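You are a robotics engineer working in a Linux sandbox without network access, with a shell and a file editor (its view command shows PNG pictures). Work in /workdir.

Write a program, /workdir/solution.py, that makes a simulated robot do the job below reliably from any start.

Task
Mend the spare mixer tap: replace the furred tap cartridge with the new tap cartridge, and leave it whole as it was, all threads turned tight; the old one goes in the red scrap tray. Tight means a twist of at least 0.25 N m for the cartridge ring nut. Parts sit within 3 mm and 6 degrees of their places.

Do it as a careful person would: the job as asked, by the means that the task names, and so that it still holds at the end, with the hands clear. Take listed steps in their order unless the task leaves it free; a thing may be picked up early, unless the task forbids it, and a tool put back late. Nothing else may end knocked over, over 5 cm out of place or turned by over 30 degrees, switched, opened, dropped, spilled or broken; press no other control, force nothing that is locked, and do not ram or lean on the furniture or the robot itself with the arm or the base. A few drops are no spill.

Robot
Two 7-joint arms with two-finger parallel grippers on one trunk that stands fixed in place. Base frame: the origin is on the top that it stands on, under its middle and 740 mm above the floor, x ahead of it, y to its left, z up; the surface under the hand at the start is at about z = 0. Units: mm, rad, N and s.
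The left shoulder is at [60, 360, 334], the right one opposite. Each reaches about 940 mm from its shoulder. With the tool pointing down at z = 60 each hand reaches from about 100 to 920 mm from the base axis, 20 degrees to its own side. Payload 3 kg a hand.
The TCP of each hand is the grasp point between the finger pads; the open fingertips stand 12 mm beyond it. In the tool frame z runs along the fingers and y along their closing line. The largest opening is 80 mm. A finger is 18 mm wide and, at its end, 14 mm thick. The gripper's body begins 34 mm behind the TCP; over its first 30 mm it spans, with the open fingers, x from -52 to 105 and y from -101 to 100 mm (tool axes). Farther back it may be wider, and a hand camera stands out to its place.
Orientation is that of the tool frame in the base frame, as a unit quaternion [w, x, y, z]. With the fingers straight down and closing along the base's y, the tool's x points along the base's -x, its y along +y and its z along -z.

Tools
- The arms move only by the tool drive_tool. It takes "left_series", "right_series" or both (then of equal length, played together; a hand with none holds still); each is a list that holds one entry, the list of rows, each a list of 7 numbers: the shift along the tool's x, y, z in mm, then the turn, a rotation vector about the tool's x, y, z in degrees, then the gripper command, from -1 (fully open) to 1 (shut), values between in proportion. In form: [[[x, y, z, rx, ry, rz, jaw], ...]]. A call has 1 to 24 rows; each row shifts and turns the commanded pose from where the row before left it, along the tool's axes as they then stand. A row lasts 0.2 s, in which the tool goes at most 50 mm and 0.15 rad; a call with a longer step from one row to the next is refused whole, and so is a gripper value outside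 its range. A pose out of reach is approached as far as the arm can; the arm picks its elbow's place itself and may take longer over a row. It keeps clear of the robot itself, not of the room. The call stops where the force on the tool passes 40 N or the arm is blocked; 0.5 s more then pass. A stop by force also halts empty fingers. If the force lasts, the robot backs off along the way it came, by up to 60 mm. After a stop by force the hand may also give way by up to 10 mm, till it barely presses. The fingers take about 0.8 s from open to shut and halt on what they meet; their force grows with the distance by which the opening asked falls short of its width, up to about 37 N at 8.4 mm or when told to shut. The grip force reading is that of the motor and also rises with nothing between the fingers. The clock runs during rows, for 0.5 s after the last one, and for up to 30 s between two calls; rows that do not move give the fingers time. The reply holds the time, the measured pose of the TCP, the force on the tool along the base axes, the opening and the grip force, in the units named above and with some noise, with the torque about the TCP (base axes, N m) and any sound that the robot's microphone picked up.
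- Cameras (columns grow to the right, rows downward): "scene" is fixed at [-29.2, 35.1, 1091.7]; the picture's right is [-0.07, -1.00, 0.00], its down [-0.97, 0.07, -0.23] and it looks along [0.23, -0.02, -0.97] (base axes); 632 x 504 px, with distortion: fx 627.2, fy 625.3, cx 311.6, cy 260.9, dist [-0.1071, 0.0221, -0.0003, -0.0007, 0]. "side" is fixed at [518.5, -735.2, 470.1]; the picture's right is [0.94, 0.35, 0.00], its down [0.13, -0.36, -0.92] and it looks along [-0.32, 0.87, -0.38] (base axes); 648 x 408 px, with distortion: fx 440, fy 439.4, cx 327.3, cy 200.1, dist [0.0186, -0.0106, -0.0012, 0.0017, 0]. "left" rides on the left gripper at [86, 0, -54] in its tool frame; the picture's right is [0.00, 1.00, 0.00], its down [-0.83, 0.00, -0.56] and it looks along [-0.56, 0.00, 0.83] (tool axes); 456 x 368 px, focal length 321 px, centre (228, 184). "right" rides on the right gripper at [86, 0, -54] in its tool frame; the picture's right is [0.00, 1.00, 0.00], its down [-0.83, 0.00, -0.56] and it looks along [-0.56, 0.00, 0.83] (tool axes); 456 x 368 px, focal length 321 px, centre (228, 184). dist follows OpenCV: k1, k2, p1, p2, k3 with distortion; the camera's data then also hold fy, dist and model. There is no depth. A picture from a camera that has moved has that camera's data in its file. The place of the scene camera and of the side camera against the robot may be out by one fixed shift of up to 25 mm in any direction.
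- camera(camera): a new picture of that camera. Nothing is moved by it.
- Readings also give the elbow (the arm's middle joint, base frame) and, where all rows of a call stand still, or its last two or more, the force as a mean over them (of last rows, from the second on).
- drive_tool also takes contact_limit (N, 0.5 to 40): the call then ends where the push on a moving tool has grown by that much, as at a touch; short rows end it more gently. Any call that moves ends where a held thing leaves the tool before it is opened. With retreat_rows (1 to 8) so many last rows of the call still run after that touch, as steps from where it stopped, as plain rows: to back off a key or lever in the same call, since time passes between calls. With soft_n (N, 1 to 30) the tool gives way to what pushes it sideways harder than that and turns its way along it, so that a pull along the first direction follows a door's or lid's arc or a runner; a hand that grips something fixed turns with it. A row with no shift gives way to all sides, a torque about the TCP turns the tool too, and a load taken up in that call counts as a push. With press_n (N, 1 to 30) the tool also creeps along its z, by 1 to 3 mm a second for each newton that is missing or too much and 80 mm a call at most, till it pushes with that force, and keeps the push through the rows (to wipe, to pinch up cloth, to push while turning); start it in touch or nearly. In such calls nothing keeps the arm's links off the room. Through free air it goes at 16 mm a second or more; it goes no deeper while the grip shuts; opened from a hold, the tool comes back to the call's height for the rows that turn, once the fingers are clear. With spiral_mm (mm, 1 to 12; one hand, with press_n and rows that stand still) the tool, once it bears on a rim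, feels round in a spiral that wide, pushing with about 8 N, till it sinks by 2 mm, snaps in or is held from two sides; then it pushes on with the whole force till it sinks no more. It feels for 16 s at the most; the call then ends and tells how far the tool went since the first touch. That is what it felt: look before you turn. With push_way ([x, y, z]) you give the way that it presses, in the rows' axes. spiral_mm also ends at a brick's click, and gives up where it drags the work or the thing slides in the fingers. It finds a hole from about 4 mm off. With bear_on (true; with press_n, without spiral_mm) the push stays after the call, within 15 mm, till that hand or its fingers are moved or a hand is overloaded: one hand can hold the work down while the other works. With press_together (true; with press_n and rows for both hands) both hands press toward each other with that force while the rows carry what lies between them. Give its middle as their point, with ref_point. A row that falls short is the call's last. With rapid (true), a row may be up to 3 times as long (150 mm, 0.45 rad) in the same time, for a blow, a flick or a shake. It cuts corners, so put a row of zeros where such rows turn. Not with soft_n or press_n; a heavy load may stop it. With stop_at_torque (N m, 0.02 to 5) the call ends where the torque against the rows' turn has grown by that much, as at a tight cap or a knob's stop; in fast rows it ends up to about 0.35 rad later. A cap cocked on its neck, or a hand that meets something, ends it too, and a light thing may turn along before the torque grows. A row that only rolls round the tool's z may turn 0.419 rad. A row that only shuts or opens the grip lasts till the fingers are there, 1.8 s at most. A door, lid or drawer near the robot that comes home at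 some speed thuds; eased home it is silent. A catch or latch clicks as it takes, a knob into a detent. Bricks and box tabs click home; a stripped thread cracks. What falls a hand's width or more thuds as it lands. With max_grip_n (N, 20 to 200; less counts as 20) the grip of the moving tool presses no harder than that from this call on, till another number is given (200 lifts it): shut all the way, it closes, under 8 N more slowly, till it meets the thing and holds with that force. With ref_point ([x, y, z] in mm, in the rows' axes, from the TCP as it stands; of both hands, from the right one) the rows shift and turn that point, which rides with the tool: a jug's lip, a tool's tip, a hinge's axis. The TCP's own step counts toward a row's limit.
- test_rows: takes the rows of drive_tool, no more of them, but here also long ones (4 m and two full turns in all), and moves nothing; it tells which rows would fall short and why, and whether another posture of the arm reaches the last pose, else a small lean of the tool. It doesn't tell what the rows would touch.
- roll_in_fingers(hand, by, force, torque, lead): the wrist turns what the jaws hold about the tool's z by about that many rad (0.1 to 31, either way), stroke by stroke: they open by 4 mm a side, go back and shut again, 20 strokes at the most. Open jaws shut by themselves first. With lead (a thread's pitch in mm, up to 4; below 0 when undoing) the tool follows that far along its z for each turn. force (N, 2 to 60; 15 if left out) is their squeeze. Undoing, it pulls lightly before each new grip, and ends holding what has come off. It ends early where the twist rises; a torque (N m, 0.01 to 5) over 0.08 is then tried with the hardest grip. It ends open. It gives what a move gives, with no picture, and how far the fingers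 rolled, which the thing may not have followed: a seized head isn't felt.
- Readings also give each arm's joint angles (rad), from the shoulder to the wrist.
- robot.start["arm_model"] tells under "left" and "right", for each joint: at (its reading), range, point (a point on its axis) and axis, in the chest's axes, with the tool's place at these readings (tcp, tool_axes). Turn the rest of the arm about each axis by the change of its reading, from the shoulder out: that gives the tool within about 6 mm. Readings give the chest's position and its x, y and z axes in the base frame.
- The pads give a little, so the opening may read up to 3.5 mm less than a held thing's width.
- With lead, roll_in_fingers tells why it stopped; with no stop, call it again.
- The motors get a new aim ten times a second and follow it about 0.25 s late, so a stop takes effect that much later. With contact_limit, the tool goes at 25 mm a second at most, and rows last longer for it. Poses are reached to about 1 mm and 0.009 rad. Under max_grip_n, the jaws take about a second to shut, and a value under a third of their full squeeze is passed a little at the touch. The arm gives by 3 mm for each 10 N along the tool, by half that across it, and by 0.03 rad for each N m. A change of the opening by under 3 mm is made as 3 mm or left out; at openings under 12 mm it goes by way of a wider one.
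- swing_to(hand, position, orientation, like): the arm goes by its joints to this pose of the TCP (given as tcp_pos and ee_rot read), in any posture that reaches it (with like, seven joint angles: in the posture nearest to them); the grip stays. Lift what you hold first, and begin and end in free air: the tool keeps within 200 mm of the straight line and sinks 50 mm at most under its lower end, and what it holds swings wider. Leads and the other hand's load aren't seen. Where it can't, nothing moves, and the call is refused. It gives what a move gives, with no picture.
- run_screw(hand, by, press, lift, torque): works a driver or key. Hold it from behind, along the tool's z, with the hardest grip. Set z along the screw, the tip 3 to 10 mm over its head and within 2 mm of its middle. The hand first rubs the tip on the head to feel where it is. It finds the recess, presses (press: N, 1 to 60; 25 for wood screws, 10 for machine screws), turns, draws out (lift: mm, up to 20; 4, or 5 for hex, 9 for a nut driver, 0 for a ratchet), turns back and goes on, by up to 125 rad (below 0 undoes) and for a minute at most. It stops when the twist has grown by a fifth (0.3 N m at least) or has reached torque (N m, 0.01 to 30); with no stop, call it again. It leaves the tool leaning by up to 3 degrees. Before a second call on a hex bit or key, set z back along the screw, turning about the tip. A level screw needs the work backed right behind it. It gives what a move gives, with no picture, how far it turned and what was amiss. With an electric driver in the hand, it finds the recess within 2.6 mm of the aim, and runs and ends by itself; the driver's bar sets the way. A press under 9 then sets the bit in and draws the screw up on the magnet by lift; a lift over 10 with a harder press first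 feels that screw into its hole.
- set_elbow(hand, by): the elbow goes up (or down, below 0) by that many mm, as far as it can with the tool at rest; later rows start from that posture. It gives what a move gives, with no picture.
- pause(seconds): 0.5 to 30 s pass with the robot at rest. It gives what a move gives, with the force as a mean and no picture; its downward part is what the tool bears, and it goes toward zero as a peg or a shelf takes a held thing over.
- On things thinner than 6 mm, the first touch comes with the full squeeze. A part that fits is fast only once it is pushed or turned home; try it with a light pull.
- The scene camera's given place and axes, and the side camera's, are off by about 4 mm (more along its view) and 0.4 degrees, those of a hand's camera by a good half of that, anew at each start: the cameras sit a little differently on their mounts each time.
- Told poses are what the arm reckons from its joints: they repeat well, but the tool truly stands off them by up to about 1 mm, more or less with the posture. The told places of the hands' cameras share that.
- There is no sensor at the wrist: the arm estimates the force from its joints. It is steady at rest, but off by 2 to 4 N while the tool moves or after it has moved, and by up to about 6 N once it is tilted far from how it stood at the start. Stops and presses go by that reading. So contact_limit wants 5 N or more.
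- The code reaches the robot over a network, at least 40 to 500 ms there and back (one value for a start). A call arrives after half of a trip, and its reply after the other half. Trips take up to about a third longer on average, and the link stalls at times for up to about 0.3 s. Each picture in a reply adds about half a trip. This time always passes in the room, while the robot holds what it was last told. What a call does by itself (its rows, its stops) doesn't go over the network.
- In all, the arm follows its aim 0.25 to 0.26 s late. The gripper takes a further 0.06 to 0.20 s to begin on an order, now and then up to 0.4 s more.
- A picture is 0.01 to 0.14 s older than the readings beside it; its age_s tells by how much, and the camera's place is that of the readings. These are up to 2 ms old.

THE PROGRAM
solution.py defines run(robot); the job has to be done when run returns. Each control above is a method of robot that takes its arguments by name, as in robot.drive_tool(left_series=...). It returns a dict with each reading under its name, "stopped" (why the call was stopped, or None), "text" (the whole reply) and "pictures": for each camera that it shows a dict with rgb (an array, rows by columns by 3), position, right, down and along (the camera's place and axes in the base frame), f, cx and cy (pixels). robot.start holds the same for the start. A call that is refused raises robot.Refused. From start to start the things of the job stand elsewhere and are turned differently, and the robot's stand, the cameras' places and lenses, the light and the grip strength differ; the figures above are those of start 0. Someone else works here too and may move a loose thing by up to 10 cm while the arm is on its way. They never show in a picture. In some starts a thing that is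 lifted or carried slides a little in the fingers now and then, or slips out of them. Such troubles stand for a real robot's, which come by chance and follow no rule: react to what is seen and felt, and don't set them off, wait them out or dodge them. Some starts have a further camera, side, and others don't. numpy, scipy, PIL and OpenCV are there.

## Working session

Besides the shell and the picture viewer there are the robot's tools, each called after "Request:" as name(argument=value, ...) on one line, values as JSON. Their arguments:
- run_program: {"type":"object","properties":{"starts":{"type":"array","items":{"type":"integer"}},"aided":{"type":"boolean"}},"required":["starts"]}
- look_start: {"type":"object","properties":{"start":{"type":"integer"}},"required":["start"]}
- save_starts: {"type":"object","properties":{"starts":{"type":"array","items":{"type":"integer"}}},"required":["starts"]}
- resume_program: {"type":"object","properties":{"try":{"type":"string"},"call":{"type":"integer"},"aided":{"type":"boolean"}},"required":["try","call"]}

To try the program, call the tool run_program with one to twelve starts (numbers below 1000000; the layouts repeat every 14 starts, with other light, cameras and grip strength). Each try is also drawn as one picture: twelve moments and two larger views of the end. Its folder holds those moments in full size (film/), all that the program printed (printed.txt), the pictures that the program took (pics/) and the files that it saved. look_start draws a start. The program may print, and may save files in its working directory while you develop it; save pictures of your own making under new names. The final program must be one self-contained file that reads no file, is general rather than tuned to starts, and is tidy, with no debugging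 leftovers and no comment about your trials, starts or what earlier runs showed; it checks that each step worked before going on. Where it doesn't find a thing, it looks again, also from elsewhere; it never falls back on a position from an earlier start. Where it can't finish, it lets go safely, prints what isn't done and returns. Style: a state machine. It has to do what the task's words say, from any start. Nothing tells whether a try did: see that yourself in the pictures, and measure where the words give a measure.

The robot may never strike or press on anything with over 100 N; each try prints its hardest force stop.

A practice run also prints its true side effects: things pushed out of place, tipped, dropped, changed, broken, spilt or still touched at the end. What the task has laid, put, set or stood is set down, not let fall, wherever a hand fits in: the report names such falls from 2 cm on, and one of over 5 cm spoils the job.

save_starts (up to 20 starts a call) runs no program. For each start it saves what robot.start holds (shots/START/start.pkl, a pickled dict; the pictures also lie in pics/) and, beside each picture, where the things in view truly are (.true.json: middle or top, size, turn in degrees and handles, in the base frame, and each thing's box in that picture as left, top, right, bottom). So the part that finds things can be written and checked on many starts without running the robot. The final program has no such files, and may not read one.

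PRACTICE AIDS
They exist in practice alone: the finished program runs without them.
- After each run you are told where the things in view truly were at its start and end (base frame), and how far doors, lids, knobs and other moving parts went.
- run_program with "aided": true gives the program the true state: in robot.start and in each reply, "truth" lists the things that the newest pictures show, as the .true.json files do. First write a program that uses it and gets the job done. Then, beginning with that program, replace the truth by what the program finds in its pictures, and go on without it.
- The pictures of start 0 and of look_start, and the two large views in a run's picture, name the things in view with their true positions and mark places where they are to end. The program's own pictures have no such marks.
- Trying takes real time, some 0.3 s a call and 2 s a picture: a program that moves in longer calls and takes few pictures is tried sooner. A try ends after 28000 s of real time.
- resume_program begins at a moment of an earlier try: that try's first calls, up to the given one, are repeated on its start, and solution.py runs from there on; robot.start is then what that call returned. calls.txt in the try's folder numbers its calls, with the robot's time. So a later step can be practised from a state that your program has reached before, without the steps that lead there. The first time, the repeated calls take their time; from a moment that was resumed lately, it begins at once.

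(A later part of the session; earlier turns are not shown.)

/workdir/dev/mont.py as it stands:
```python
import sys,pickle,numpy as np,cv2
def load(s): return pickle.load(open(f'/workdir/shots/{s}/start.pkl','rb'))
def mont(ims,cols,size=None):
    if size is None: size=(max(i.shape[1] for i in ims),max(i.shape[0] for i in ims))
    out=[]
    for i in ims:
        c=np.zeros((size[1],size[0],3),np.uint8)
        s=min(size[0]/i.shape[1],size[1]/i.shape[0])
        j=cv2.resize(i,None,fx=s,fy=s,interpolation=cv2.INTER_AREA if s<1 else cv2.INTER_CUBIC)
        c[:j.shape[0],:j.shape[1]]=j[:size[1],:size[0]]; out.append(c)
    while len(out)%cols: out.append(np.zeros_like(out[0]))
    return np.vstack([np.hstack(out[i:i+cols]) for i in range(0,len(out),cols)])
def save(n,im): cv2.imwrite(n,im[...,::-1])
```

```bash
cd /workdir; cat dev/src/a_head.py; sed -n 1,420p dev/src/f_job.py
```

```text
"""Mend the spare mixer tap: change its cartridge and put the old one in the scrap tray.

The job is a state machine (class Job, at the end). Lengths are in mm and angles in degrees. A
hand's pose is the array [x, y, z, yaw, pitch]: yaw is the way its camera faces, and pitch swings
the fingertips from straight down toward that way, so the closing line always stays level.
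"""
import re
from contextlib import suppress
from copy import copy
from enum import Enum, auto
from functools import cached_property
from itertools import count, product
from typing import NamedTuple

import cv2
import numpy as np
from scipy import ndimage, optimize
from scipy.spatial.transform import Rotation

UP = np.array([0.0, 0.0, 1.0])


class Trouble(Exception):
    """A step did not work out; the state machine may try it again."""


class OutOfReach(Trouble):
    """The arm has halted at its own limits, without touching anything."""


class Stuck(Exception):
    """The job cannot be finished."""


# ---------------------------------------------------------------------------------- geometry

def wrap(angle):
    return (angle + 180.0) % 360.0 - 180.0


def unit(vector):
    return vector / np.linalg.norm(vector, axis=-1, keepdims=True)


def level(angle):
    """The level unit vector that points at this angle from the base's x axis."""
    angle = np.radians(angle)
    return np.stack([np.cos(angle), np.sin(angle), 0.0 * angle], axis=-1)


def bearing(vector):
    return np.degrees(np.arctan2(vector[..., 1], vector[..., 0]))


def point(place, z):
    return np.array([place[0], place[1], z], float)


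def pose_at(place, z, yaw, pitch=0.0):
    return np.array([place[0], place[1], z, yaw, pitch], float)


def poses_over(place, z, yaws):
    return np.array([pose_at(place, z, yaw) for yaw in yaws])


def tool_axes(pose):
    """The tool's x, y and z axes, as columns, for one pose or an array of them."""
    ahead, pitch = level(pose[..., 3]), np.radians(pose[..., 4:5])
    x = -np.cos(pitch) * ahead - np.sin(pitch) * UP
    z = np.sin(pitch) * ahead - np.cos(pitch) * UP
    return np.stack([x, np.cross(z, x), z], axis=-1)


def pose_of(place, axes):
    """The pose of a tool with these axes, leaving out any slant of its closing line."""
    yaw = bearing(axes[:, 1]) - 90
    return np.r_[place, yaw, np.degrees(np.arctan2(axes[:, 2] @ level(yaw), -axes[2, 2]))]


def apart(a, b):
    """The level distance between places."""
    return np.linalg.norm(a[..., :2] - b[..., :2], axis=-1)


def raised(pose, height):
    return pose + [0, 0, height, 0, 0]


def backed_off(pose, distance):
    """The pose moved back along its own fingers."""
    return pose - distance * tool_axes(pose)[..., 2] @ np.eye(3, 5)


def distance_to_segment(points, a, b):
    along = np.clip((points - a) @ (b - a) / max((b - a) @ (b - a), 1e-9), 0, 1)
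    return np.linalg.norm(points - a - along[..., None] * (b - a), axis=-1)


# --------------------------------------------------------------------------------------- job

HOVER = 65.0            # a grasp is looked at from this far back
HAND_HEIGHT = 105.0     # the least height of an empty hand on its way
CARRY_HEIGHT = 40.0     # how high a part is lifted off the table
SAG = 20.0              # how much lower a part may hang that has slipped
TIGHT_TWIST = 0.5       # N m, twice what the ring nut needs
SEEN = 0.22             # the share of its edges from which on a thing counts as seen
GLIMPSED = 0.17         # the same for a thing that is seen from two sides
FLAT = (5, 5, 0, 0, 0, 5)       # leeways for a fit: on a level surface, and any way at all
FREE = (5, 5, 5, 9, 9, 9)
PITCHES = (0, -12, -25, -35, -50, 12, 22, 30, 36)                         # of the grasps worth trying
LEVER_TURNS = np.array([0, 12, -12, 24, -24, 180, 168, 192, 156, 204.0])     # of the hand against the handle


class State(Enum):
    SURVEY = auto()         # map the table from above
    MEASURE_TAP = auto()    # find the tap exactly with the hand's camera
    DECIDE = auto()         # choose the next step from where the parts are
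    FETCH = auto()          # take a part up from the table, or pull it off the tap
    SHIFT = auto()          # get any hold on a part that lies too cramped for a proper one
    UNSCREW = auto()        # undo the ring nut and lift it off
    PARK = auto()           # stand the held part on the table
    SCRAP = auto()          # set the old cartridge down in the tray
    MOUNT = auto()          # put the held part on the tap
    TIGHTEN = auto()        # screw the ring nut tight
    SEARCH = auto()         # look for a part that is not where it was
    RECOVER = auto()        # get clear after a step has gone wrong
    RESCUE = auto()         # put a part that is held askew down in the open
    INSPECT = auto()        # look the finished job over and withdraw
    GIVE_UP = auto()        # let go safely and say what is not done
    DONE = auto()


class Job:
    """The state machine. Each state does one step, checks it, and returns the next state."""

    STEPS, TROUBLES = 160, 14       # it gives up after so many of either

    def __init__(self, robot):
        self.robot, self.room = robot, Room()
        self.arms = [Arm(robot, side, self.room) for side in ("left", "right")]
        self.worker = self.scrapper = None  # the arms that are to work on the tap and to go to the tray
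        self.arm = None                     # the arm that is in use
        self.tap = self.tray = None
        self.overheads, self.close_views = [], []
        self.scene_shift = np.zeros(3)      # the error of the scene camera's told place
        self.measured = False
        self.lies = {}                      # the parts that are not in the hand, as last seen
        self.lost = {}                      # the parts to be searched for, with the places where they last were
        self.losses = []                    # each part that was lost, with the place
        self.part = None                    # the part that the present step is about
        self.hold = None                    # how the hand holds it, while it does
        self.screwed = THREAD_TURN          # how far the ring nut is turned on
        self.strokes = None                 # the yaws between which the hand can turn the ring nut
        self.lever_costs = None             # what speaks against each of the LEVER_TURNS on the tap
        self.scrapped, self.fitted = False, []
        self.handovers = 0                  # how often the old cartridge has been left to the other hand

    def run(self):
        state, troubles = State.SURVEY, 0
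        for step in count():
            if state is State.DONE:
                return
            try:
                if state is not State.GIVE_UP and (step > self.STEPS or troubles > self.TROUBLES):
                    raise Stuck("too much has gone wrong")
                state = getattr(self, state.name.lower())()
            except (Trouble, self.robot.Refused) as trouble:
                print(f"{state.name.lower()}: {trouble}")
                state, troubles = State.RECOVER, troubles + 1
            except Exception as reason:
                print(f"Giving up: {reason}.")
                state = State.DONE if state is State.GIVE_UP else State.GIVE_UP

    # The states.

    def survey(self):
        pictures = self.robot.start["pictures"]
        self.overheads = [View(pictures["scene"])]
        self.close_views = [View(pictures[arm.side]) for arm in self.arms]
        self.spot_layout()
        for arm in self.arms[::-1]:
            self.put_away(arm)
        self.overheads.insert(0, self.overhead())
        self.spot_layout()
        arm = self.bring_out(self.arms[0]) if self.tap is None or self.tray is None else self.arms[0]
        self.arm, rest = arm, arm.pose
        for twist in (0, 1.6 * arm.twist_middle):
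            if arm.travel(rest + [0, 0, 0, twist, 0]):
                self.close_views.append(arm.look())
        self.spot_layout()
        if self.tap is None or self.tray is None:
            raise Stuck("the tap or the scrap tray is nowhere to be seen")
        self.worker = self.scrapper = self.arms[0]
        return State.MEASURE_TAP

    def measure_tap(self):
        arm, rough, whole = self.bring_out(self.worker), self.tap.foot, assembly([LEVER, NUT, OLD])
        poses = poses_over(rough, 235.0, np.arange(0, 360, 15.0))
        costs, views = arm.cost(poses, 0), []
        while not views:
            pose = arm.reach(poses, costs, 0)
            if pose is None:
                raise Stuck("the tap cannot be made out from close by")
            costs[abs(wrap(poses[:, 3] - pose[3])) < 25] = np.inf
            view = arm.look()
            found = search(whole, [Lie.standing(rough, 0, turn) for turn in range(0, 360, 6)], view, 36, FLAT)
            found = fit(whole, found.lie, [view], (5, 5, 3, 0, 0, 5))
            views = [view] * int(found.share > 0.3)
        self.place_tap(found.lie)
        for z, sides in ((225, (0.05, 0.9)), (175, (0.92, 0.5, 0.05))):
            low, high = self.yaw_window(z, 140, 80)
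            for side in sides:
                if arm.travel(pose_at(self.tap.foot, z, low + side * (high - low))):
                    arm.raise_elbow()
                    views.append(arm.look())
        tap, arm.mount = calibrate(whole, self.tap, views)
        self.place_tap(tap)

        self.scene_shift = tap.foot - rough
        for view in self.overheads:
            view.origin = view.told_origin + self.scene_shift
        self.overheads.append(self.overhead())
        self.close_views += views
        self.measured = True
        self.spot_layout()
        self.strokes = self.yaw_window(NUT.seat + NUT.grip, 120, NUT.width + 16)
        self.lever_costs = self.rate_lever_turns()
        if NEW not in self.lies:
            self.lost[NEW] = tap.foot
        return State.DECIDE

    def decide(self):
        due = next((part for part in (NEW, NUT, LEVER) if part not in self.fitted), None)
        in_the_way = [part for part in (LEVER, NUT, OLD, NEW) if part not in self.fitted and self.on_tap(part)]
        if self.hold:
            if self.part is OLD:
                return State.SCRAP
            return State.MOUNT if self.part is due and self.scrapped and not in_the_way else State.PARK
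        if self.lost:
            self.part = next(iter(self.lost))
            return State.SEARCH
        if due is NUT and in_the_way == [NUT] and self.on_thread():
            return State.TIGHTEN
        self.part = in_the_way[0] if in_the_way else due if self.scrapped else OLD
        if self.part is None:
            return State.INSPECT
        return State.UNSCREW if self.part is NUT and self.on_thread() else State.FETCH

    def fetch(self):
        part, lie = self.part, self.lies[self.part]
        from_tap, grasps = self.on_tap(part), self.grasps(part, lie)
        if not grasps:
            return State.SHIFT
        poses, widths, costs = grasps
        back = max(HOVER, HAND_HEIGHT - lie.at(part.middle)[2])
        opening = min(widths[costs.argmin()] + (26 if from_tap else 34), 80)
        pose = self.reach_by_either(poses, costs, back, self.around(part), opening)
        if pose is None:
            return State.SHIFT
        width, grasp = widths[(poses == pose).all(axis=1)][0], Lie.of_tool(pose).within(lie)

        for distance in (0,) if from_tap else (28, 0):
            if not self.see_again(part, SEEN if distance else SEEN / 2):
                self.arm.retreat(backed_off(pose, back))
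                return self.lose(part, lie.at(part.middle))
            tool = grasp.out_of(self.lies[part])
            if apart(tool.foot, pose) > 9 and distance:
                return State.DECIDE
            self.approach(backed_off(pose_of(tool.foot, tool.axes), distance))
        self.close_on(width)
        self.take_up(self.lies[part])
        self.lift()
        return State.DECIDE

    def shift(self):
        part, lie = self.part, self.lies[self.part]
        back = max(HOVER, HAND_HEIGHT - lie.at(part.middle)[2])
        for opening, ignore in () if self.on_tap(part) else ((62, []), (80, []), (80, ["margin"])):
            poses = self.rough_grasps(part, lie, opening)
            costs = abs(poses[:, 4]) / 3 + poses[:, 2]
            pose = self.reach_by_either(poses, costs, back, self.around(part) + ignore, opening)
            if pose is not None:
                break
        else:
            print(f"Neither hand can get at what looks like the {part.name}.")
            return self.lose(part, lie.at(part.middle))
        if not self.see_again(part, SEEN / 2) or apart(self.lies[part].foot, lie.foot) > 6:
            return self.lose(part, lie.at(part.middle))
        self.approach(pose)
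        self.arm.grip = self.arm.jaws(*np.linspace(opening, 0, 12), 0)
        self.take_up(lie)
        return State.RESCUE if self.arm.grip > 4 else State.RECOVER

    def unscrew(self):
        low, high = self.strokes
        arm = self.grip_nut(low)
        while True:
            self.screwed -= high - low
            self.stroke(high)
            if self.screwed < 240:
                z = arm.measured()[2]
                arm.move(raised(arm.pose, 4.5), rest=3)
                if arm.measured()[2] > z + 3 and arm.force()[2] > -5:
                    break
            if self.screwed < -THREAD_TURN:
                raise Stuck("the ring nut does not come loose")
            self.grip_nut(low, again=True)
        self.screwed = 0.0
        self.take_up(Lie.standing(self.tap.foot, arm.measured()[2] - NUT.grip))
        self.lift()
        return State.DECIDE

    def park(self):
        arm, part = self.arm, self.part
        poses, costs = self.free_spots()
        pose = arm.reach(raised(poses, CARRY_HEIGHT), costs, 0, onward=-CARRY_HEIGHT - 4)
        if pose is None:
            raise Stuck(f"there is no room for the {part.name}")
        lie = self.touch_down(0.0)
        self.release()
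        if lie.tilt > 8 or part.lowest(lie) > 4:
            return self.lose(part, lie.at(part.middle))
        self.note(part, Lie.standing(lie.foot, 0, lie.heading))
        return State.DECIDE

    def scrap(self):
        arm, height = self.arm, TRAY_RIM + 18
        for leeway in (25, 25, 45, 45):
            poses, costs = self.tray_poses()
            if arm.reach(raised(poses, height - TRAY_FLOOR), costs, 0, onward=TRAY_FLOOR - height) is None:
                return self.hand_over()
            floor = spot_tray_floor(arm.look(), self.tray.foot)
            if floor is not None and apart(floor, self.held().at(OLD.middle)) < leeway:
                break
            self.find_tray(floor)
        else:
            raise Trouble("the scrap tray is not under the hand")
        try:
            arm.move(arm.pose + np.r_[(floor - self.held().at(OLD.middle))[:2] / 2, 0, 0, 0])
            lie = self.touch_down(TRAY_FLOOR)
        except OutOfReach:
            self.lift()
            return self.hand_over()
        self.release()
        self.scrapped = self.shows_in_tray(arm.look())
        return State.DECIDE if self.scrapped else self.lose(OLD, lie.foot)

    def mount(self):
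        arm, part = self.arm, self.part
        entry = MOUTH if part is NEW else STEM_TOP
        home = part.seat + (THREAD_PITCH * THREAD_TURN / 360 if part is NUT else 0)
        if arm is not self.worker or abs(self.hold.upright_pitch) > (27 if part is NEW else 14):
            return State.PARK
        if part is LEVER:
            yaws = [self.tap.heading + arm.measured()[3] - self.held().heading]
        elif part is NUT:
            yaws = self.strokes[1] - np.arange(0, 30, 5.0)
        else:
            yaws = np.arange(0, 360, 15.0)
        poses = np.array([self.hold.pose_for(self.tap.foot, home, yaw) for yaw in yaws])
        costs = arm.cost(raised(poses, -8 * (part is NEW)), 0, self.around(part))
        if part is NUT:
            costs += self.strokes[1] - yaws
        pose = arm.reach(raised(poses, entry + 20 - home), costs, 0, onward=home - entry - 20)
        if pose is None:
            return State.PARK

        for ahead, aside in ((0, 0), (0, 0), (1.6, 0), (-1.6, 0), (0, 1.6), (0, -1.6)):
            view = arm.look()
            self.see_held(view)
            aim = self.see_tap(view).foot + ahead * level(pose[3]) + aside * level(pose[3] + 90)
            arm.move(self.hold.pose_for(aim, entry + 5, pose[3]), rest=2)
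            arm.settle(0.5)
            arm.lower(self.hold.pose_for(aim, home - 1, pose[3]))
            if part is LEVER and self.held().foot[2] > home + 3.5:
                arm.feel_in()
            if self.held().foot[2] < home + 3.5:
                break
            arm.move(raised(arm.pose, entry + 20 - self.held().foot[2]), step=8, rest=1)
        else:
            print(f"The {part.name} does not go on; taking it anew.")
            return State.PARK

        arm.press({NEW: 26, NUT: 7, LEVER: 33}[part], 5)
        self.note(part, Lie.standing(self.tap.foot, home, self.tap.heading))
        self.release()
        for _ in range(2):
            if part is LEVER and not arm.latched:
                self.press_lever()
        if not self.check_seat(part, home) or part is LEVER and not arm.latched:
            return self.lose(part, self.tap.foot)
        if part is not NUT:
            self.fitted.append(part)
        return State.DECIDE

    def tighten(self):
        low, high = self.strokes
        arm = self.grip_nut(high)
        while self.screwed < THREAD_TURN - 90:
            turn = min(high - low, THREAD_TURN - 70 - self.screwed)
            self.screwed += turn
            if self.stroke(high - turn, stop_at_torque=0.6):
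                self.screwed = THREAD_TURN
            self.grip_nut(high, again=True)
        for _ in range(8):
            tight = arm.roll(by=6.0, force=60, torque=TIGHT_TWIST, lead=THREAD_PITCH)
            if tight:
                break
        self.screwed = THREAD_TURN
        self.note(NUT, Lie.standing(self.tap.foot, NUT.seat))
        self.release()
        arm.untwist()
        if not tight or not self.check_seat(NUT, NUT.seat):
            raise Trouble("the ring nut is not tight on its seat")
        self.fitted.append(NUT)
        return State.DECIDE

    def search(self):
        part = self.part
        self.room.things["unseen"] = [Block(self.tap.foot, 170, 45)]
        for place in self.places_to_search(self.lost[part]):
            view = self.look_at(place, 265)
            for guess in self.guesses(part, view, place) if view else ():
                lie = self.confirm(part, guess, view)
                if lie:
                    del self.lost[part], self.room.things["unseen"]
                    self.note(part, lie)
                    self.map_room()
                    self.scrapped |= part is OLD and self.surface(lie.at(part.middle)) == TRAY_FLOOR
                    return State.DECIDE
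        raise Stuck(f"the {part.name} is nowhere to be found within reach")

    def recover(self):
        arm = self.arm
        if arm is None or not self.measured:
            raise Stuck("the tap could not be measured")
        grip, arm.grip = arm.grip, 0.0
        arm.grip = opening = arm.jaws(arm.opening)
        if self.hold and opening < 4:
            self.lose(self.part, self.held().at(self.part.middle))
        if self.hold and opening < grip - 3:
            return State.RESCUE
        if not self.hold:
            arm.jaws(max(opening + 16, 40))
            arm.retreat(backed_off(arm.pose, 30), step=8)
            arm.retreat(raised(arm.pose, np.clip(200 - arm.pose[2], 0, 40)), step=8, rest=1)
        else:
            self.lift()
        return State.DECIDE

    def rescue(self):
        arm, lie = self.arm, self.held()
        self.take_up(Lie(lie.foot - SAG * UP, lie.axes))
        self.get_clear()
        places, room = self.free_places()
        poses = arm.pose + (places - point(lie.at(self.part.middle), self.part.lowest(self.held()) - 15)) @ np.eye(3, 5)
        costs = apart(poses, arm.pose) / 12 - np.minimum(room, 100) + 25 * self.losses_at(places, 40)
        if arm.reach(poses, costs + arm.cost(poses, 0), 0) is None:
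            raise Stuck(f"there is no room for the {self.part.name}")
        self.lower_and_let_go()
        return self.lose(self.part, arm.pose)

    def inspect(self):
        for arm in self.arms:
            self.put_away(arm)
        if not self.worker.latched:
            self.fitted.remove(LEVER)
            return State.DECIDE
        if not self.shows_in_tray(self.overhead()):
            view = self.look_at(self.tray.foot, 265)
            if view and not self.shows_in_tray(view):
                self.scrapped = False
                return self.lose(OLD, self.tray.foot)
            self.put_away(self.arm)
        print("The tap has its new cartridge, and the old one is in the scrap tray.")
        return State.DONE

    def give_up(self):
        undone = [f"the {part.name} is not fitted" for part in (NEW, NUT, LEVER) if part not in self.fitted]
        print("Not done:", "; ".join(["the old cartridge is not in the tray"] * (not self.scrapped) + undone))
        for step in (self.park, self.lower_and_let_go, lambda: self.put_away(self.arm)):
            with suppress(Trouble, Stuck, self.robot.Refused):
                if self.arm and (self.hold or step != self.park):
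                    step()
        return State.DONE

    # What is where.

    def note(self, part, lie):
        self.lies[part] = lie
        self.room.things[part.name] = [Block(centre, centre[2] + 0.7 * radius, radius) for centre, radius in
                                       zip(lie.at(part.balls[:, :3]), part.balls[:, 3])]

    def forget(self, part):
        self.lies.pop(part, None)
        self.room.things.pop(part.name, None)

    def lose(self, part, place):
        print(f"Looking for the {part.name}.")
        self.forget(part)
        self.lost[part], self.hold, self.arm.load = point(place, 0), None, NO_LOAD
        self.losses.append((part, place))
        return State.DECIDE

    def hand_over(self):
        """The arm in use cannot reach into the tray: have the old cartridge parked for the other one."""
        self.scrapper = next(arm for arm in self.arms if arm is not self.arm)
        self.handovers += 1
        if self.handovers > 4:
            raise Stuck("the scrap tray is out of reach")
        return State.PARK

    def taker(self):
        """The arm that should take the present part up."""
        return self.scrapper if self.part is OLD else self.worker

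    def take_up(self, lie):
        """From now on the part, which lies so, rides with the hand."""
```

```bash
cd /workdir; sed -n 420,891p dev/src/f_job.py
```

```text
        """From now on the part, which lies so, rides with the hand."""
        self.forget(self.part)
        self.hold = Hold(self.part, lie.within(self.arm.tool()))
        self.arm.load = np.c_[self.hold.lie.at(self.part.balls[:, :3]), self.part.balls[:, 3]]

    def held(self):
        return self.hold.lie.out_of(self.arm.tool())

    def on_tap(self, part):
        middle = self.lies[part].at(part.middle) if part in self.lies else None
        return middle is not None and apart(middle, self.tap.foot) < 35 and middle[2] > 65

    def on_thread(self):
        return self.on_tap(NUT) and self.lies[NUT].foot[2] < NUT.seat + 7.5

    def around(self, part):
        """The things that the hand may come close to when it handles this part."""
        if part in self.lies and not self.on_tap(part):
            return [part.name, "tray"]
        return ["tap", part.name] + [other.name for other in self.lies if self.on_tap(other)]

    def place_tap(self, lie):
        tap = self.tap = Lie.standing(lie.foot, 0, lie.heading)
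        self.room.things["tap"] = [Block(tap.foot, MOUTH, 26), Block(tap.foot, 7, 0, tap.heading, PLATE),
                                   Block(tap.foot, 18, 0, tap.heading, PLINTH),
                                   Block(tap.at((55, 0, 0)), 75, 15, tap.heading, (50, 0))]
        for part in (LEVER, NUT, OLD):
            self.note(part, Lie.standing(tap.foot, part.seat, tap.heading))

    def place_tray(self, place, heading):
        self.tray = Lie.standing(place, 0, heading)
        self.room.things["tray"] = [Block(place, TRAY_RIM, 12, heading, np.array(TRAY) - 10)]
        self.room.things["tray's rim"] = [
            Block(self.tray.foot + out * level(heading + turn), TRAY_RIM, 0, heading + turn, (0, along))
            for turn, (out, along) in zip((0, 90, 180, 270), (TRAY, TRAY[::-1]) * 2)]

    # Seeing.

    def overhead(self):
        view = View(self.robot.camera(camera="scene")["pictures"]["scene"])
        view.origin = view.told_origin + self.scene_shift
        return view

    def spot_layout(self):
        """Take from the pictures so far where the things roughly are, and map the room round them."""
        def first(spot):
            return next((found for found in map(spot, self.overheads + self.close_views) if found is not None), None)

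        tap, tray, blue = None if self.measured else first(spot_tap), first(spot_tray), first(spot_blue)
        if tap is not None:
            self.tap = Lie.standing(tap)
            self.room.things["tap"] = [Block(tap, 150, 125)]
            self.arms.sort(key=lambda arm: abs(apart(tap, arm.shoulder) - 500))
        if tray is not None:
            self.place_tray(*tray)
        if blue is not None:
            self.note(NEW, Lie.standing(blue))
        self.map_room()

    def map_room(self):
        small = [(thing.foot, half[0] + 10) for thing, half in ((self.tap, PLATE), (self.tray, TRAY)) if thing]
        self.room.map(self.overheads, self.close_views, small)

    def see_tap(self, view):
        """Where this picture shows the tap; seen from the pose of the work, it shares that pose's errors."""
        found = fit(assembly(filter(self.on_tap, self.lies)), self.tap, [view], (0.7, 0.7, 0.7, 0, 0, 0))
        return found.lie if found.share > SEEN else self.tap

    def see_on_tap(self, part, view):
        """The part's lie on the tap, or None if this picture looks more like the tap without it."""
        tap = self.see_tap(view)
        if part is LEVER:
            lies = [Lie.standing(tap.foot, part.seat + rise, turn) for rise in (0, 6) for turn in range(0, 360, 6)]
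            lever = search(part.solids, lies, view, 0, (1, 1, 3, 0, 0, 5)).lie
            tap = Lie.standing(tap.foot, tap.foot[2], lever.heading)
        rest = assembly(other for other in self.lies if other is not part and self.on_tap(other))
        heights = part.seat + np.arange(-2, 13, 0.5)
        gains = [Outline(rest + [solid.lifted(z) for solid in part.solids], tap, view).gain(tap) for z in heights]
        if max(gains) - Outline(rest, tap, view).gain(tap) < (-20 if part is NUT else 60):
            return None
        return Lie.standing(tap.foot, heights[np.argmax(gains)], tap.heading)

    def see_again(self, part, least):
        """Check from close by that the part is where it was, and bring its lie on the table up to date."""
        view = self.arm.look()
        if self.on_tap(part):
            return self.see_on_tap(part, view) is not None
        found = search(part.solids, [self.lies[part]], view, 14, FLAT)
        if found.share > SEEN:
            self.note(part, found.lie)
        return found.share > least

    def see_held(self, view):
        """Measure how the part lies in the fingers now: it may have slid down or swung."""
        tool, long = self.arm.tool(), self.part in (OLD, NEW)
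        leeway = (0.7 * long, 2, 4, 0, 3 * long, 0)
        guesses = [self.hold.lie.nudged(np.array([*tool.axes[2] * -slide, 0, swing, 0]))
                   for slide, swing in [(0, 0), (3.5, 0), (7, 0), (12, 0)] + [(0, 7), (0, -7)] * long]
        fits = [fit(self.part.solids, guess.out_of(tool), [view], leeway, tool) for guess in guesses]
        found = max(fits, key=lambda found: found.gain * (1.12 if found is fits[0] else 1))
        if found.share > (0.15 if abs(self.hold.upright_pitch) < 30 else 0.28):
            self.take_up(found.lie)

    def check_seat(self, part, z):
        """Tell whether a picture shows the part on the tap at this height, and facing the tap's way."""
        lie = self.see_on_tap(part, self.arm.look())
        return lie is not None and abs(lie.foot[2] - z) < 3 and abs(wrap(lie.heading - self.tap.heading)) < 4

    def shows_in_tray(self, view):
        """Tell whether this picture shows something of the old cartridge's size amid the tray's red."""
        points = GRID + 0.7 * TRAY_RIM * UP
        red = (view.from_above(view.red, points) > 0.5) & (apart(GRID, self.tray.foot) < 190)
        if not red.any():
            return False
        inside = cv2.fillConvexPoly(np.zeros(red.shape, np.uint8), cv2.convexHull(max(blobs(red), key=len)), 1)
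        other = cv2.erode(inside, disc(2)) & (view.from_above(~view.red & ~view.table, points) > 0.5)
        return cv2.morphologyEx(other, cv2.MORPH_OPEN, disc(2)).any()

    def find_tray(self, floor):
        """The tray is not where it was: go by the piece of it that shows, or look for it from above."""
        found = floor, self.tray.heading
        if floor is None:
            self.put_away(self.arm)
            found = spot_tray(self.overhead())
            self.bring_out(self.arm)
        if found is None:
            raise Trouble("the scrap tray is not to be seen")
        self.place_tray(*found)

    def look_at(self, place, distance, unlike=None):
        """A hand's picture of a place from this far, if possible from another side than a given view; or None."""
        target = point(place, 110 if apart(place, self.tap.foot) < 30 else 15)
        yaws, pitches, farther = np.array(list(product(np.arange(0, 360, 15.0), (0, -15, -30, 15), (0, 100)))).T
        poses = np.c_[np.tile(target, (len(yaws), 1)), yaws, pitches]
        poses[:, :3] -= tool_axes(poses) @ CAMERA + (distance + farther[:, None]) * (tool_axes(poses) @ CAMERA_AIM)
        poses[:, 2] = np.maximum(poses[:, 2], HAND_HEIGHT)
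        costs = abs(pitches + 5) / 3 + farther / 3
        if unlike:
            costs += np.maximum(75 - abs(wrap(poses[:, 3] - bearing(target - unlike.origin))), 0) / 2
        return None if self.reach_by_either(poses, costs, 0, [], 80.0) is None else self.arm.look()

    def places_to_search(self, last):
        """Where a part was last, then what has changed as seen from above, then all over the table."""
        yield last
        for arm in self.arms:
            self.put_away(arm)
        spots = self.strange_spots(self.overhead(), last, 900, self.overheads[0])
        yield from sorted(spots, key=lambda spot: apart(spot, last))[:6]
        places = GRID[45::45, 10::45].reshape(-1, 3)
        places = places[self.room.clearance(places, 0.0, self.arm, self.room.things) > 0]
        yield from places[np.argsort(apart(places, last))][:20]

    def strange_spots(self, view, near, span, before=None):
        """Places where this picture shows something small that is not known, or that an earlier one did not show."""
        def in_sight(spot):
            ray = spot + 20 * UP + np.arange(0, 400, 8)[:, None] * unit(view.origin - spot)
            looker = None if before else self.arm
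            return self.room.clearance(ray[ray[:, 2] < view.origin[2]], 0.0, looker, self.room.things).min() > -10

        blocks = [block for name, blocks in self.room.things.items() for block in blocks
                  if name not in ("unseen", "tray") and (block.height > 20 or not before)]
        known = view.covered(block.corners() for block in blocks) | (view.unchanged(before) if before else False)
        return list(filter(in_sight, spot_loose(view, known, near, span)))

    def surface(self, place):
        """The height of what a thing at this place rests on."""
        for thing, half, z in ((self.tap, PLINTH, 18.0), (self.tap, PLATE, 6.5), (self.tray, TRAY, TRAY_FLOOR)):
            if (abs(thing.local(point(place, 0))[:2]) < half).all():
                return z
        return 0.0

    def unexplained(self, view):
        """This view without the edges of the tap and of the other parts."""
        others = view.covered(lie.at(solid.places) for part, lie in self.lies.items() for solid in part.solids)
        return view.without(ndimage.binary_dilation(others), self.tap.at(Outline(TAP, self.tap, view).places))

    def losses_at(self, places, span):
        """How often the present part has been lost within this span of each place."""
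        return sum(apart(places, place) < span for part, place in self.losses if part is self.part)

    def guesses(self, part, view, place):
        """The lies that this picture suggests for the part round the place, the likeliest first."""
        spots = self.strange_spots(view, place, 190)
        spots = [spot for spot in spots if view.project(spot)[1] < 0.8 * len(view.rgb)][:5]
        spots += [place] * all(apart(spot, place) > 20 for spot in spots)
        plain = self.unexplained(view)
        fits = [search(part.solids, part.rests(spot, self.surface(spot)), plain, 20, FLAT) for spot in spots]
        lies = [found.lie for found in sorted(fits, key=lambda found: -found.share) if found.share > GLIMPSED]
        lies = [lie for lie in lies if self.losses_at(lie.at(part.middle), 12) < 3][:3]
        seated = self.see_on_tap(part, view) if apart(place, self.tap.foot) < 150 else None
        return [seated] * (seated is not None) + lies

    def confirm(self, part, guess, first):
        """Look at a guess closely from another side. Returns the part's lie, if both pictures show it."""
        place = guess.at(part.middle)
        second = self.look_at(place, 175, first)
        if second is None:
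            return None
        if place[2] > 65:
            return self.see_on_tap(part, second)
        views = [self.unexplained(view) for view in (first, second)]
        self.close_views[10:] = self.close_views[10:][-4:] + views
        found = search(part.solids, part.rests(place, self.surface(place)), views[1], 12, FLAT)
        if self.arm is self.worker:     # only its camera is measured well enough for two views to agree
            flat, free = (best_of(fit(part.solids, lie, views, leeway) for lie in (guess, found.lie))
                          for leeway in (FLAT, FREE))
            found = free if free.gain > 1.25 * flat.gain else flat
        column, row = np.maximum(second.project(found.lie.at(part.middle)).astype(int) - 25, 0)
        blue = second.blue[row:row + 50, column:column + 50].sum() > 375
        return found.lie if found.share > GLIMPSED and blue == (part is NEW) else None

    # Choosing poses.

    def yaw_window(self, z, most, opening):
        """With the hand over the tap: the widest range of yaw, up to the given one, that it has at this height."""
        arm = self.worker
        yaws = bearing(self.tap.foot - arm.shoulder) + arm.twist_middle + np.arange(-140, 141, 5.0)
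        poses = poses_over(self.tap.foot, z, yaws)
        room = np.minimum(arm.clearance(poses, ["tap"] + [part.name for part in (LEVER, NUT, OLD, NEW)], opening), 45)
        steps = most // 5
        while steps > 5:
            least = np.lib.stride_tricks.sliding_window_view(room, steps + 1).min(axis=1)
            first = np.argmax(least - abs(np.arange(len(least)) - len(least) / 2) / 10)
            if least[first] < 8:
                steps -= 1
                continue
            barred = [end for end, beyond in ((first, -6), (first + steps, 6))
                      if not arm.can_turn(poses[first + steps // 2], poses[end] + [0, 0, -2, beyond, 0])]
            if not barred:
                return yaws[first], yaws[first + steps]
            room[barred] = 0
        raise Stuck("there is no room to turn the hand over the tap")

    def rate_lever_turns(self):
        """With the hand over the tap: what speaks against each turn of the hand for pressing the lever on."""
        arm = self.worker
        poses = poses_over(self.tap.foot, LEVER.seat + LEVER.grip, self.tap.heading + LEVER_TURNS)
        costs = arm.cost(poses, HOVER, ["tap"] + [part.name for part in (LEVER, NUT, OLD, NEW)], 68.0)
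        cramped = [np.isinf(cost) or not arm.can_turn(pose, raised(pose, -14)) for pose, cost in zip(poses, costs)]
        return np.minimum(costs + abs(wrap(LEVER_TURNS)) / 12 + 20 * np.array(cramped), 80)

    def grasps(self, part, lie):
        """Poses that take hold of the part, with its width at each and what speaks against each."""
        axis, floor, slanted = lie.axes[:, 2], part.lowest(lie), 8 < lie.tilt < 172
        if slanted:
            yaws = bearing(axis) + np.array([0.0, 180.0])
        elif part is LEVER:
            yaws = bearing(lie.axes[:, 0]) + (LEVER_TURNS if lie.tilt < 90 else np.array([90, -90, 70, -70, 110, -110]))
        else:
            yaws = np.arange(0, 360, 15.0)
        against = np.zeros(len(yaws))
        if part is LEVER and lie.tilt <= 8:
            against = 1.5 * self.lever_costs
        options = []
        for (rank, (height, width)), (yaw, cost), pitch in product(enumerate(part.grips), zip(yaws, against), PITCHES):
            if pitch and self.on_tap(part) and not slanted:
                continue
            pose = np.r_[lie.at((0, 0, height)), yaw, pitch]
            rise = max(floor + 1 + least_height(pitch) - pose[2], 0)
            pose = raised(pose, rise)
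            if rise > 6 or not straddles(pose, width, part, lie):
                continue
            hold = Hold(part, lie.within(Lie.of_tool(pose)))
            if part is OLD:
                cost += abs(pitch)
            else:
                cost += 1.2 * min(abs(hold.upright_pitch), 25) + 2 * hold.best_pitch()[1]
            options.append((pose, width, cost + 12 * (rank if lie.tilt < 45 else len(part.grips) - 1 - rank)))
        return [np.array(column) for column in zip(*options)]

    def rough_grasps(self, part, lie, opening):
        """Poses at any yaw that have the part between the fingers, which will turn it as they close."""
        places = lie.at([part.middle, (0, 0, part.skin[:, 2].max() / 2)])
        poses = [np.r_[place + rise * UP, yaw, pitch]
                 for place, rise, yaw, pitch in product(places, (0, 6), range(0, 360, 15), (0, -20, -40, 18, 30))]
        return np.array([pose for pose in poses if pose[2] > part.lowest(lie) + least_height(pose[4])
                         and straddles(pose, opening - 9, part, lie)]).reshape(-1, 5)

    def free_places(self):
        """Up to 400 places of free table within the taker's reach, and the room round each."""
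        places = GRID[::3, ::3].reshape(-1, 3)
        reach = apart(places, self.taker().shoulder)
        places = places[(places[:, 0] > 80) & (apart(places, self.tap.foot) < 520) & (reach > 320) & (reach < 780)]
        room = self.room.clearance(places + 15 * UP, 0.0, self.arm)
        between = np.linspace(places, self.tap.foot, 12) + 40 * UP
        usable = (room > 26) & (self.room.clearance(between, 0.0, self.arm, self.room.things).min(axis=0) > 0)
        if not usable.any():
            raise Stuck(f"there is no room for the {self.part.name}")
        every = usable.sum() // 400 + 1
        return places[usable][::every], room[usable][::every]

    def free_spots(self):
        """Poses that set the held part down as upright as can be, on free table where it can be taken again."""
        arm, part = self.arm, self.part
        pitch, _ = self.hold.best_pitch()
        fall = self.hold.fall(pitch)
        places, room = self.free_places()
        wanted = 45 if abs(pitch - self.hold.upright_pitch) < 8 else 90
        costs = apart(places, self.tap.foot) / 12 - np.minimum(room, wanted) / 2

        yaws = np.arange(0, 360, 20.0)
        shifts = places[:, None] @ np.eye(3, 5)
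        poses = shifts + [self.hold.pose_for((0, 0), fall, yaw, pitch) for yaw in yaws]
        again = shifts + poses_over((0, 0), part.grip, yaws)
        if part is LEVER:
            turn = LEVER_TURNS[self.lever_costs.argmin()]
            again[..., 3] += self.hold.lie.out_of(Lie.of_tool(pose_at((0, 0), 0, 0, pitch))).heading + turn
        load, arm.load = arm.load, NO_LOAD
        regrasp = self.taker().cost(again, HOVER, ["arms"] * (arm is not self.taker()), 80.0)
        arm.load = load
        regrasp = regrasp if part is LEVER else regrasp.min(axis=1, keepdims=True)
        twisting = abs(arm.polar(poses)[..., 3] - arm.polar(arm.pose)[3]) / 30
        costs = costs[:, None] + twisting + np.minimum(regrasp, 200) + arm.cost(poses, 35, opening=70.0)
        best = np.arange(len(places)), costs.argmin(axis=1)
        return poses[best], costs[best]

    def tray_poses(self):
        """Poses that set the old cartridge in the tray, standing or lying; steep ones as a last resort."""
        arm, poses, costs = self.arm, [], []
        outward = bearing(self.tray.foot - arm.shoulder)
        place, steepest = self.tray.foot + 8 * level(outward), -30 if self.handovers < 2 else -45
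        for pitch, twist in product(np.arange(steepest, 21, 5.0), range(-120, 121, 30)):
            tilt = abs(wrap(pitch - self.hold.upright_pitch))
            if not self.hold.fall(pitch):
                poses.append(self.hold.pose_for(place, TRAY_FLOOR, outward + twist, pitch))
                costs.append(0.8 * min(tilt, abs(tilt - 90)))
        poses = np.array(poses).reshape(-1, 5)
        return poses, costs + arm.cost(poses, HOVER, ["tray", "tray's rim"], 50.0)

    # Going places.

    def reach_by_either(self, poses, costs, back, ignore, opening):
        """Let whichever hand can go and wait so far behind the best of these poses. Returns that pose, or None."""
        for arm in sorted(self.arms, key=lambda arm: arm is not self.taker()) if len(poses) else ():
            total = costs + arm.cost(poses, back, ignore + ["arms"] * (arm is not self.arm), opening)
            if np.isfinite(total).any():
                self.bring_out(arm).jaws(opening)
                pose = arm.reach(poses, total, back)
                if pose is not None:
                    return pose
        return None

    def put_away(self, arm):
        """An idle arm goes up and aside; one beside the tap points away from it, to leave the most room."""
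        if arm.way_back is not None:
            return
        outward = np.sign(arm.shoulder[1])
        poses = arm.aloft(outward * np.arange(30.0, -70, -10))
        poses = np.vstack([poses[arm.clearance(poses) > arm.ROOMY], arm.home])
        if arm.reach(poses, np.arange(len(poses)), 0) is None:
            raise Stuck(f"the {arm.side} arm cannot withdraw")
        arm.swing(arm.pose)
        arm.way_back = arm.polar(arm.pose)[0]
        if self.tap and apart(self.tap.foot, arm.shoulder) < 420 and arm is not self.arms[0] and len(self.fitted) < 3:
            arm.sweep(outward * np.clip(abs(wrap(bearing(arm.shoulder - self.tap.foot))) - 10, 80, 150))

    def bring_out(self, arm):
        for other in self.arms:
            if other is not arm:
                self.put_away(other)
        if arm.way_back is not None:
            turn = arm.polar(arm.pose)[0]
            for turn in np.linspace(turn, arm.way_back, int(np.ceil(abs(turn - arm.way_back) / 50)) + 1)[1:]:
                arm.swing(arm.aloft(turn))
        self.arm, arm.way_back = arm, None
        return arm

    # Handling.

    def approach(self, pose):
        if self.arm.move(pose, step=8, rest=2, contact_limit=12):
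            self.arm.barred.append(pose)
            for part, lie in list(self.lies.items()):
                if part is not self.part and not self.on_tap(part) and apart(lie.foot, pose) < 130:
                    self.lose(part, lie.at(part.middle))
            raise Trouble(f"something is in the way of the {self.part.name}")
        self.arm.settle(0.8)

    def close_on(self, width):
        self.arm.grip = self.arm.jaws(width + 6, width + 3, width, width - 3, 0, 0)
        if abs(self.arm.grip - width) > 4.5:
            self.lose(self.part, self.arm.pose)
            raise Trouble(f"the fingers closed to {self.arm.grip:.0f} mm, not on the {self.part.name}")

    def get_clear(self):
        """Draw the held part off the tap, or lift it off the table."""
        arm, lie = self.arm, self.held()
        low = self.part.lowest(lie)
        if apart(lie.foot, self.tap.foot) < 20 and low > 30:
            top = STEM_TOP if self.on_tap(OLD) or self.on_tap(NEW) else MOUTH
            arm.move(raised(arm.pose, max(top + 18 - low, 5)), step=4, rest=1)
        elif low < CARRY_HEIGHT:
            distance = (CARRY_HEIGHT - low) / max(np.cos(np.radians(arm.pose[4])), 0.6)
            arm.retreat(backed_off(arm.pose, distance), step=10, rest=1)

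    def lift(self):
        self.get_clear()
        self.see_held(self.arm.look())

    def touch_down(self, z):
        """Lower the held part till it rests on the surface at this height. Returns how it lies then."""
        arm = self.arm
        self.see_held(arm.look())
        fall = self.hold.fall(arm.pose[4])
        floor = z + hang(TIP_CORNERS, arm.pose[4]) + 1
        arm.lower(raised(arm.pose, max(z + (fall or -3) - self.part.lowest(self.held()), floor - arm.pose[2])))
        lie = self.held()
        if self.part.lowest(lie) > z + fall + 10:
            self.room.things[f"obstacle {len(self.room.things)}"] = [Block(lie.foot, self.part.lowest(lie), 30)]
            raise Trouble(f"the {self.part.name} has touched something on its way down")
        arm.ease()
        self.note(self.part, lie)
        return lie

    def release(self):
        arm = self.arm
        width = float(arm.read("opening"))
        self.hold, arm.load = None, NO_LOAD
        arm.jaws(width + 3, width + 9, width + 26)
        arm.retreat(backed_off(arm.pose, 35))
        arm.retreat(raised(arm.pose, max(HOVER - 35, HAND_HEIGHT - arm.pose[2])), rest=1)
        arm.settle()

    def lower_and_let_go(self):
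        arm = self.arm
        if self.hold:
            arm.move(pose_at(arm.pose, least_height(arm.pose[4]) + 2, *arm.pose[3:]), step=3, contact_limit=7)
        if arm.opening == 0:
            self.release()

    def nut_pose(self, place, yaw):
        undone = THREAD_TURN - np.clip(self.screwed, 0, THREAD_TURN)
        return pose_at(place, NUT.seat + NUT.grip + THREAD_PITCH * undone / 360, yaw)

    def grip_nut(self, yaw, again=False):
        """Take hold of the ring nut on its thread: coming from afar, or again after a stroke."""
        self.part, arm, pose = NUT, self.bring_out(self.worker), self.nut_pose(self.tap.foot, yaw)
        if again:
            arm.move(self.nut_pose(arm.pose, arm.pose[3]))
            arm.jaws(NUT.width + 16)
            arm.drive(np.linspace(arm.pose, pose, int(np.ceil(abs(yaw - arm.pose[3]) / 22)) + 1)[1:])
            arm.settle()
        else:
            arm.jaws(NUT.width + 24)
            if arm.reach(pose[None], [0], HOVER) is None:
                raise Stuck("the hand cannot get at the ring nut")
            self.approach(pose)
            arm.pose = pose
        self.close_on(NUT.width)
        return arm

    def stroke(self, yaw, **options):
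        """Turn the gripped nut to this yaw, following its thread; screwing on, bear on it a little."""
        arm = self.arm
        pose = raised(self.nut_pose(self.tap.foot, yaw), -1.5 * (yaw < arm.pose[3]))
        rows = int(np.ceil(abs(yaw - arm.pose[3]) / 12))
        return arm.drive([*np.linspace(arm.pose, pose, rows + 1)[1:], pose], **options)

    def press_lever(self):
        """Press the lever home with the shut fingers."""
        arm = self.arm
        arm.jaws(0)
        top = pose_at(self.tap.foot, LEVER.seat + 27 + FINGERTIP, arm.pose[3])
        arm.move(raised(top, 40))
        arm.lower(top)
        arm.press(35, 6)
        arm.move(raised(top, 40))
        arm.jaws(68)


def run(robot):
    Job(robot).run()
```

```bash
cd /workdir; ls runs/058_start109; cat runs/058_start109/printed.txt | head -30; grep -n -i "stop\|force" runs/058_start109/calls.txt | head; head -c 1500 runs/058_start109/dbg.txt; cat dev/lg.py; cat dev/log.py
```

```text
calls.txt
dbg.txt
film
film.png
log.pkl
pics
printed.txt
replay.pkl
solution.py
unscrew: the left arm was stopped: stopped in row 3 (left hand): the force on the tool passed its limit at 43 N (the readings are from after the stop); the commanded pose is now the measured one
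unscrew: the left arm was stopped: stopped in row 3 (left hand): the force on the tool passed its limit at 46 N (the readings are from after the stop); the commanded pose is now the measured one
mount: the part has slipped
Looking for the ring nut.
Looking for the ring nut.
Looking for the ring nut.
tighten: the left arm was stopped: stopped in row 1 (left hand): the force on the tool passed its limit at 67 N (the readings are from after the stop); the commanded pose is now the measured one
The tap has its new cartridge, and the old one is in the scrap tray.
0 t0 SURVEY  
  2 drive r t4 [381.2 -89.9 429.8] 40.1 0.3 F[0.6 0.5 0.2] Mz-0.09 o80.0 g0 q3 0.1  
  3 swing r t5 [381.2 -89.8 429.7] 40.1 0.0 F[ 0.5 -0.1 -0.5] Mz0.04 o80.0 g0 q3 0.0  
  5 drive l t7 [423.5 570.1 430. ] 30.3 -0.1 F[0.  0.8 1.5] Mz-0.03 o80.0 g0 q3 -0.1  
  6 swing l t8 [423.6 570.1 429.9] 30.1 -0.1 F[-0.1  1.2 -0.2] Mz0.01 o80.0 g0 q3 -0.0  
  7 pic scene ['survey', 'g'] 
  9 pic left ['survey', 'g'] 
  11 drive l t14 [423.7 570.  430.1] -42.2 0.0 F[ 1.1 -0.8 -1.5] Mz0.01 o80.0 g0 q3 -0.2  
  12 pic left ['survey', 'g'] 
12 t14 MEASURE_TAP  left
  14 drive l t19 [339.8 338.4 234. ] 0.3 0.1 F[-0.8  1.5 -0.2] Mz0.1 o80.0 g0 q3 0.3  
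  15 set_e l t21 [339.8 338.5 235.1] 0.0 0.0 F[-0.2  0.3 -0.8] Mz0.09 o80.0 g0 q3 0.3  
  16 pic left ['measure_tap', 'g'] 
    window (225, 140, 80) [-119.1   20.9]
  20 drive l t30 [355.8 339.  224.7] -112.3 0.2 F[-1.   1.6 -0.7] Mz-0.18 o80.0 g0 q3 -0.2  
  21 pic left ['measure_tap', 'g'] 
  23 drive l t35 [356.1 338.5 224.1] 7.3 0.1 F[0.7 1.  0.8] Mz0.12 o80.0 g0 q3 0.3  
  24 pic left ['measure_tap', 'g'] 
    window (175, 140, 80) [-119.1   20.9]
  28 drive l t38 [356.2 339.  174.8] 9.6 -0.1 F[0.9 2.  0.3] Mz0.06 o80.0 g0 q3 0.3  
  29 pic left ['measure_tap', 'g'] 
  31 drive l t41 [356.2 339.3 174.4] -49.4 0.2 F[ 0.6  1.7 -0.5] Mz-0.04 o80.0 g0 q3 0.1  
  32 pic left ['measure_tap', 'g'] 
  34 drive l t44 [356.1 338.5 173.8] -112.4 0.1 F[ 1.2  0.1 -0.1] Mz0.11 o80.0 g0 q3 -0.2  
  35 pic left ['measure_tap', 'g'] 
  36 picimport pickle,glob,cv2,numpy as np,sys
sys.path.insert(0,'/workdir/dev')
from mont import mont,save
def recs(run):
    d=glob.glob(f'/workdir/runs/{run}*')[0] if not run.startswith('/') else run
    out=[]
    try: f=open(d+'/log.pkl','rb')
    except FileNotFoundError: return out
    while True:
        try: r=pickle.load(f)
        except EOFError: break
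        r['pic']['rgb']=cv2.imdecode(r['pic']['rgb'],1)[...,::-1].copy(); r['run']=d.split('/')[-1]; out.append(r)
    return out
def show(rs,cols,sc,out='/workdir/dev/m1.png'):
    ims=[]
    for r in rs:
        i=r.get('im',r['pic']['rgb']); i=cv2.rotate(i,cv2.ROTATE_180) if r['cam'] in('left','right') else i.copy()
        cv2.putText(i,f"{r['run'][:3]}:{r['n']} {r['stack'][1]} {r.get('note','')}",(5,i.shape[0]-8),0,.55*i.shape[1]/456,(255,255,0),1); ims.append(i)
    save(out,mont(ims,cols,(int(456*sc),int(368*sc))))
if __name__=='__main__':
    rs=recs(sys.argv[1]); ns=[int(a) for a in sys.argv[4:]]
    show([r for r in rs if not ns or r['n'] in ns],int(sys.argv[2]),float(sys.argv[3]))


# ---- dev only
import pickle, time as _time
np.set_printoptions(precision=1, suppress=True, linewidth=220)
OFFLINE=False
class Spy:
    """Wraps the robot: prints each call, saves pictures with truth."""
    def __init__(s, robot, verbose=True):
        s.r=robot; s.start=robot.start; s.last=robot.start; s.Refused=robot.Refused; s.n=0; s.tag=''; s.log=[]; s.verbose=verbose
        s.truth={t['name']:t for t in robot.start.get('truth') or []}
        if not OFFLINE: pickle.dump(dict(robot.start),open('replay.pkl','wb'))
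    def __getattr__(s,name):
        def call(**kw):
            try: r=getattr(s.r,name)(**kw)
            except s.Refused as e:
                _p('   REFUSED',name,e); raise
            s.n+=1
            q=dict(r); q['pictures']={c:dict(p,rgb=cv2.imencode('.png',p['rgb'])[1]) for c,p in (r.get('pictures') or {}).items()}
            if not OFFLINE:
                with open('replay.pkl','ab') as o: pickle.dump((name,kw,q),o)
            if name=='camera':
                c=kw['camera']; p=dict(r['pictures'][c]); p['rgb']=cv2.imencode('.png',p['rgb'][...,::-1])[1]
                for t in r.get('truth') or []: s.truth[t['name']]=t
                import sys; f=sys._getframe(1); st=[]
                while f and len(st)<4: st.append(f.f_code.co_name); f=f.f_back
                rec=dict(n=s.n,cam=c,tag=s.tag,stack=st,pic=p,truth=r.get('truth'),rd={k:v for k,v in s.last.items() if k not in('pictures','truth','arm_model')})
                if not OFFLINE:
                    with open('log.pkl','ab') as o: pickle.dump(rec,o)
                if True: _p(f'  {s.n} pic {c} {st[1:3]}',' | '.join(f"{t['name'][:6]} {[int(v) for v in t['centre']]} {t['yaw']:.0f} {t['tilt']}" for t in r.get('truth') or [] if any(k in t['name'] for k in('cartridge','lever'))))
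            elif name=='test_rows':
                bad=[v for k,v in r.items() if 'fall short' in k and v]
                if bad: _p(f'  {s.n} test short',str(bad)[:150])
            else:
                s.last=r; h=kw.get('hand') or ('left' if 'left_series' in kw else 'right')
                ex=[l for l in r['text'].split('\n') if not l.startswith(('chest','left_','right_','t:','right joints','left joints','stopped'))]
                R=Rotation.from_quat(np.roll(r[h+'_ee_rot'],-1)).as_matrix(); yaw=bearing(R[:,1])-90; pit=np.degrees(np.arctan2(R[:,2]@level(yaw),-R[2,2]))
                _p(f"  {s.n} {name[:5]} {h[0]} t{r['t']:.0f} {np.array(r[h+'_tcp_pos'])} {wrap(yaw):.1f} {pit:.1f} F{np.array(r.get(h+'_mean force',r[h+'_wrist_force']))} Mz{r[h+'_ft_torque'][2]} o{r[h+'_opening']} g{r[h+'_gripper_force']:.0f} q3 {r[h+'_joint angles'][2]:.1f}",(r['stopped'] or '')[:60],str(ex)[:120] if ex else '')
            return r
        return call
```

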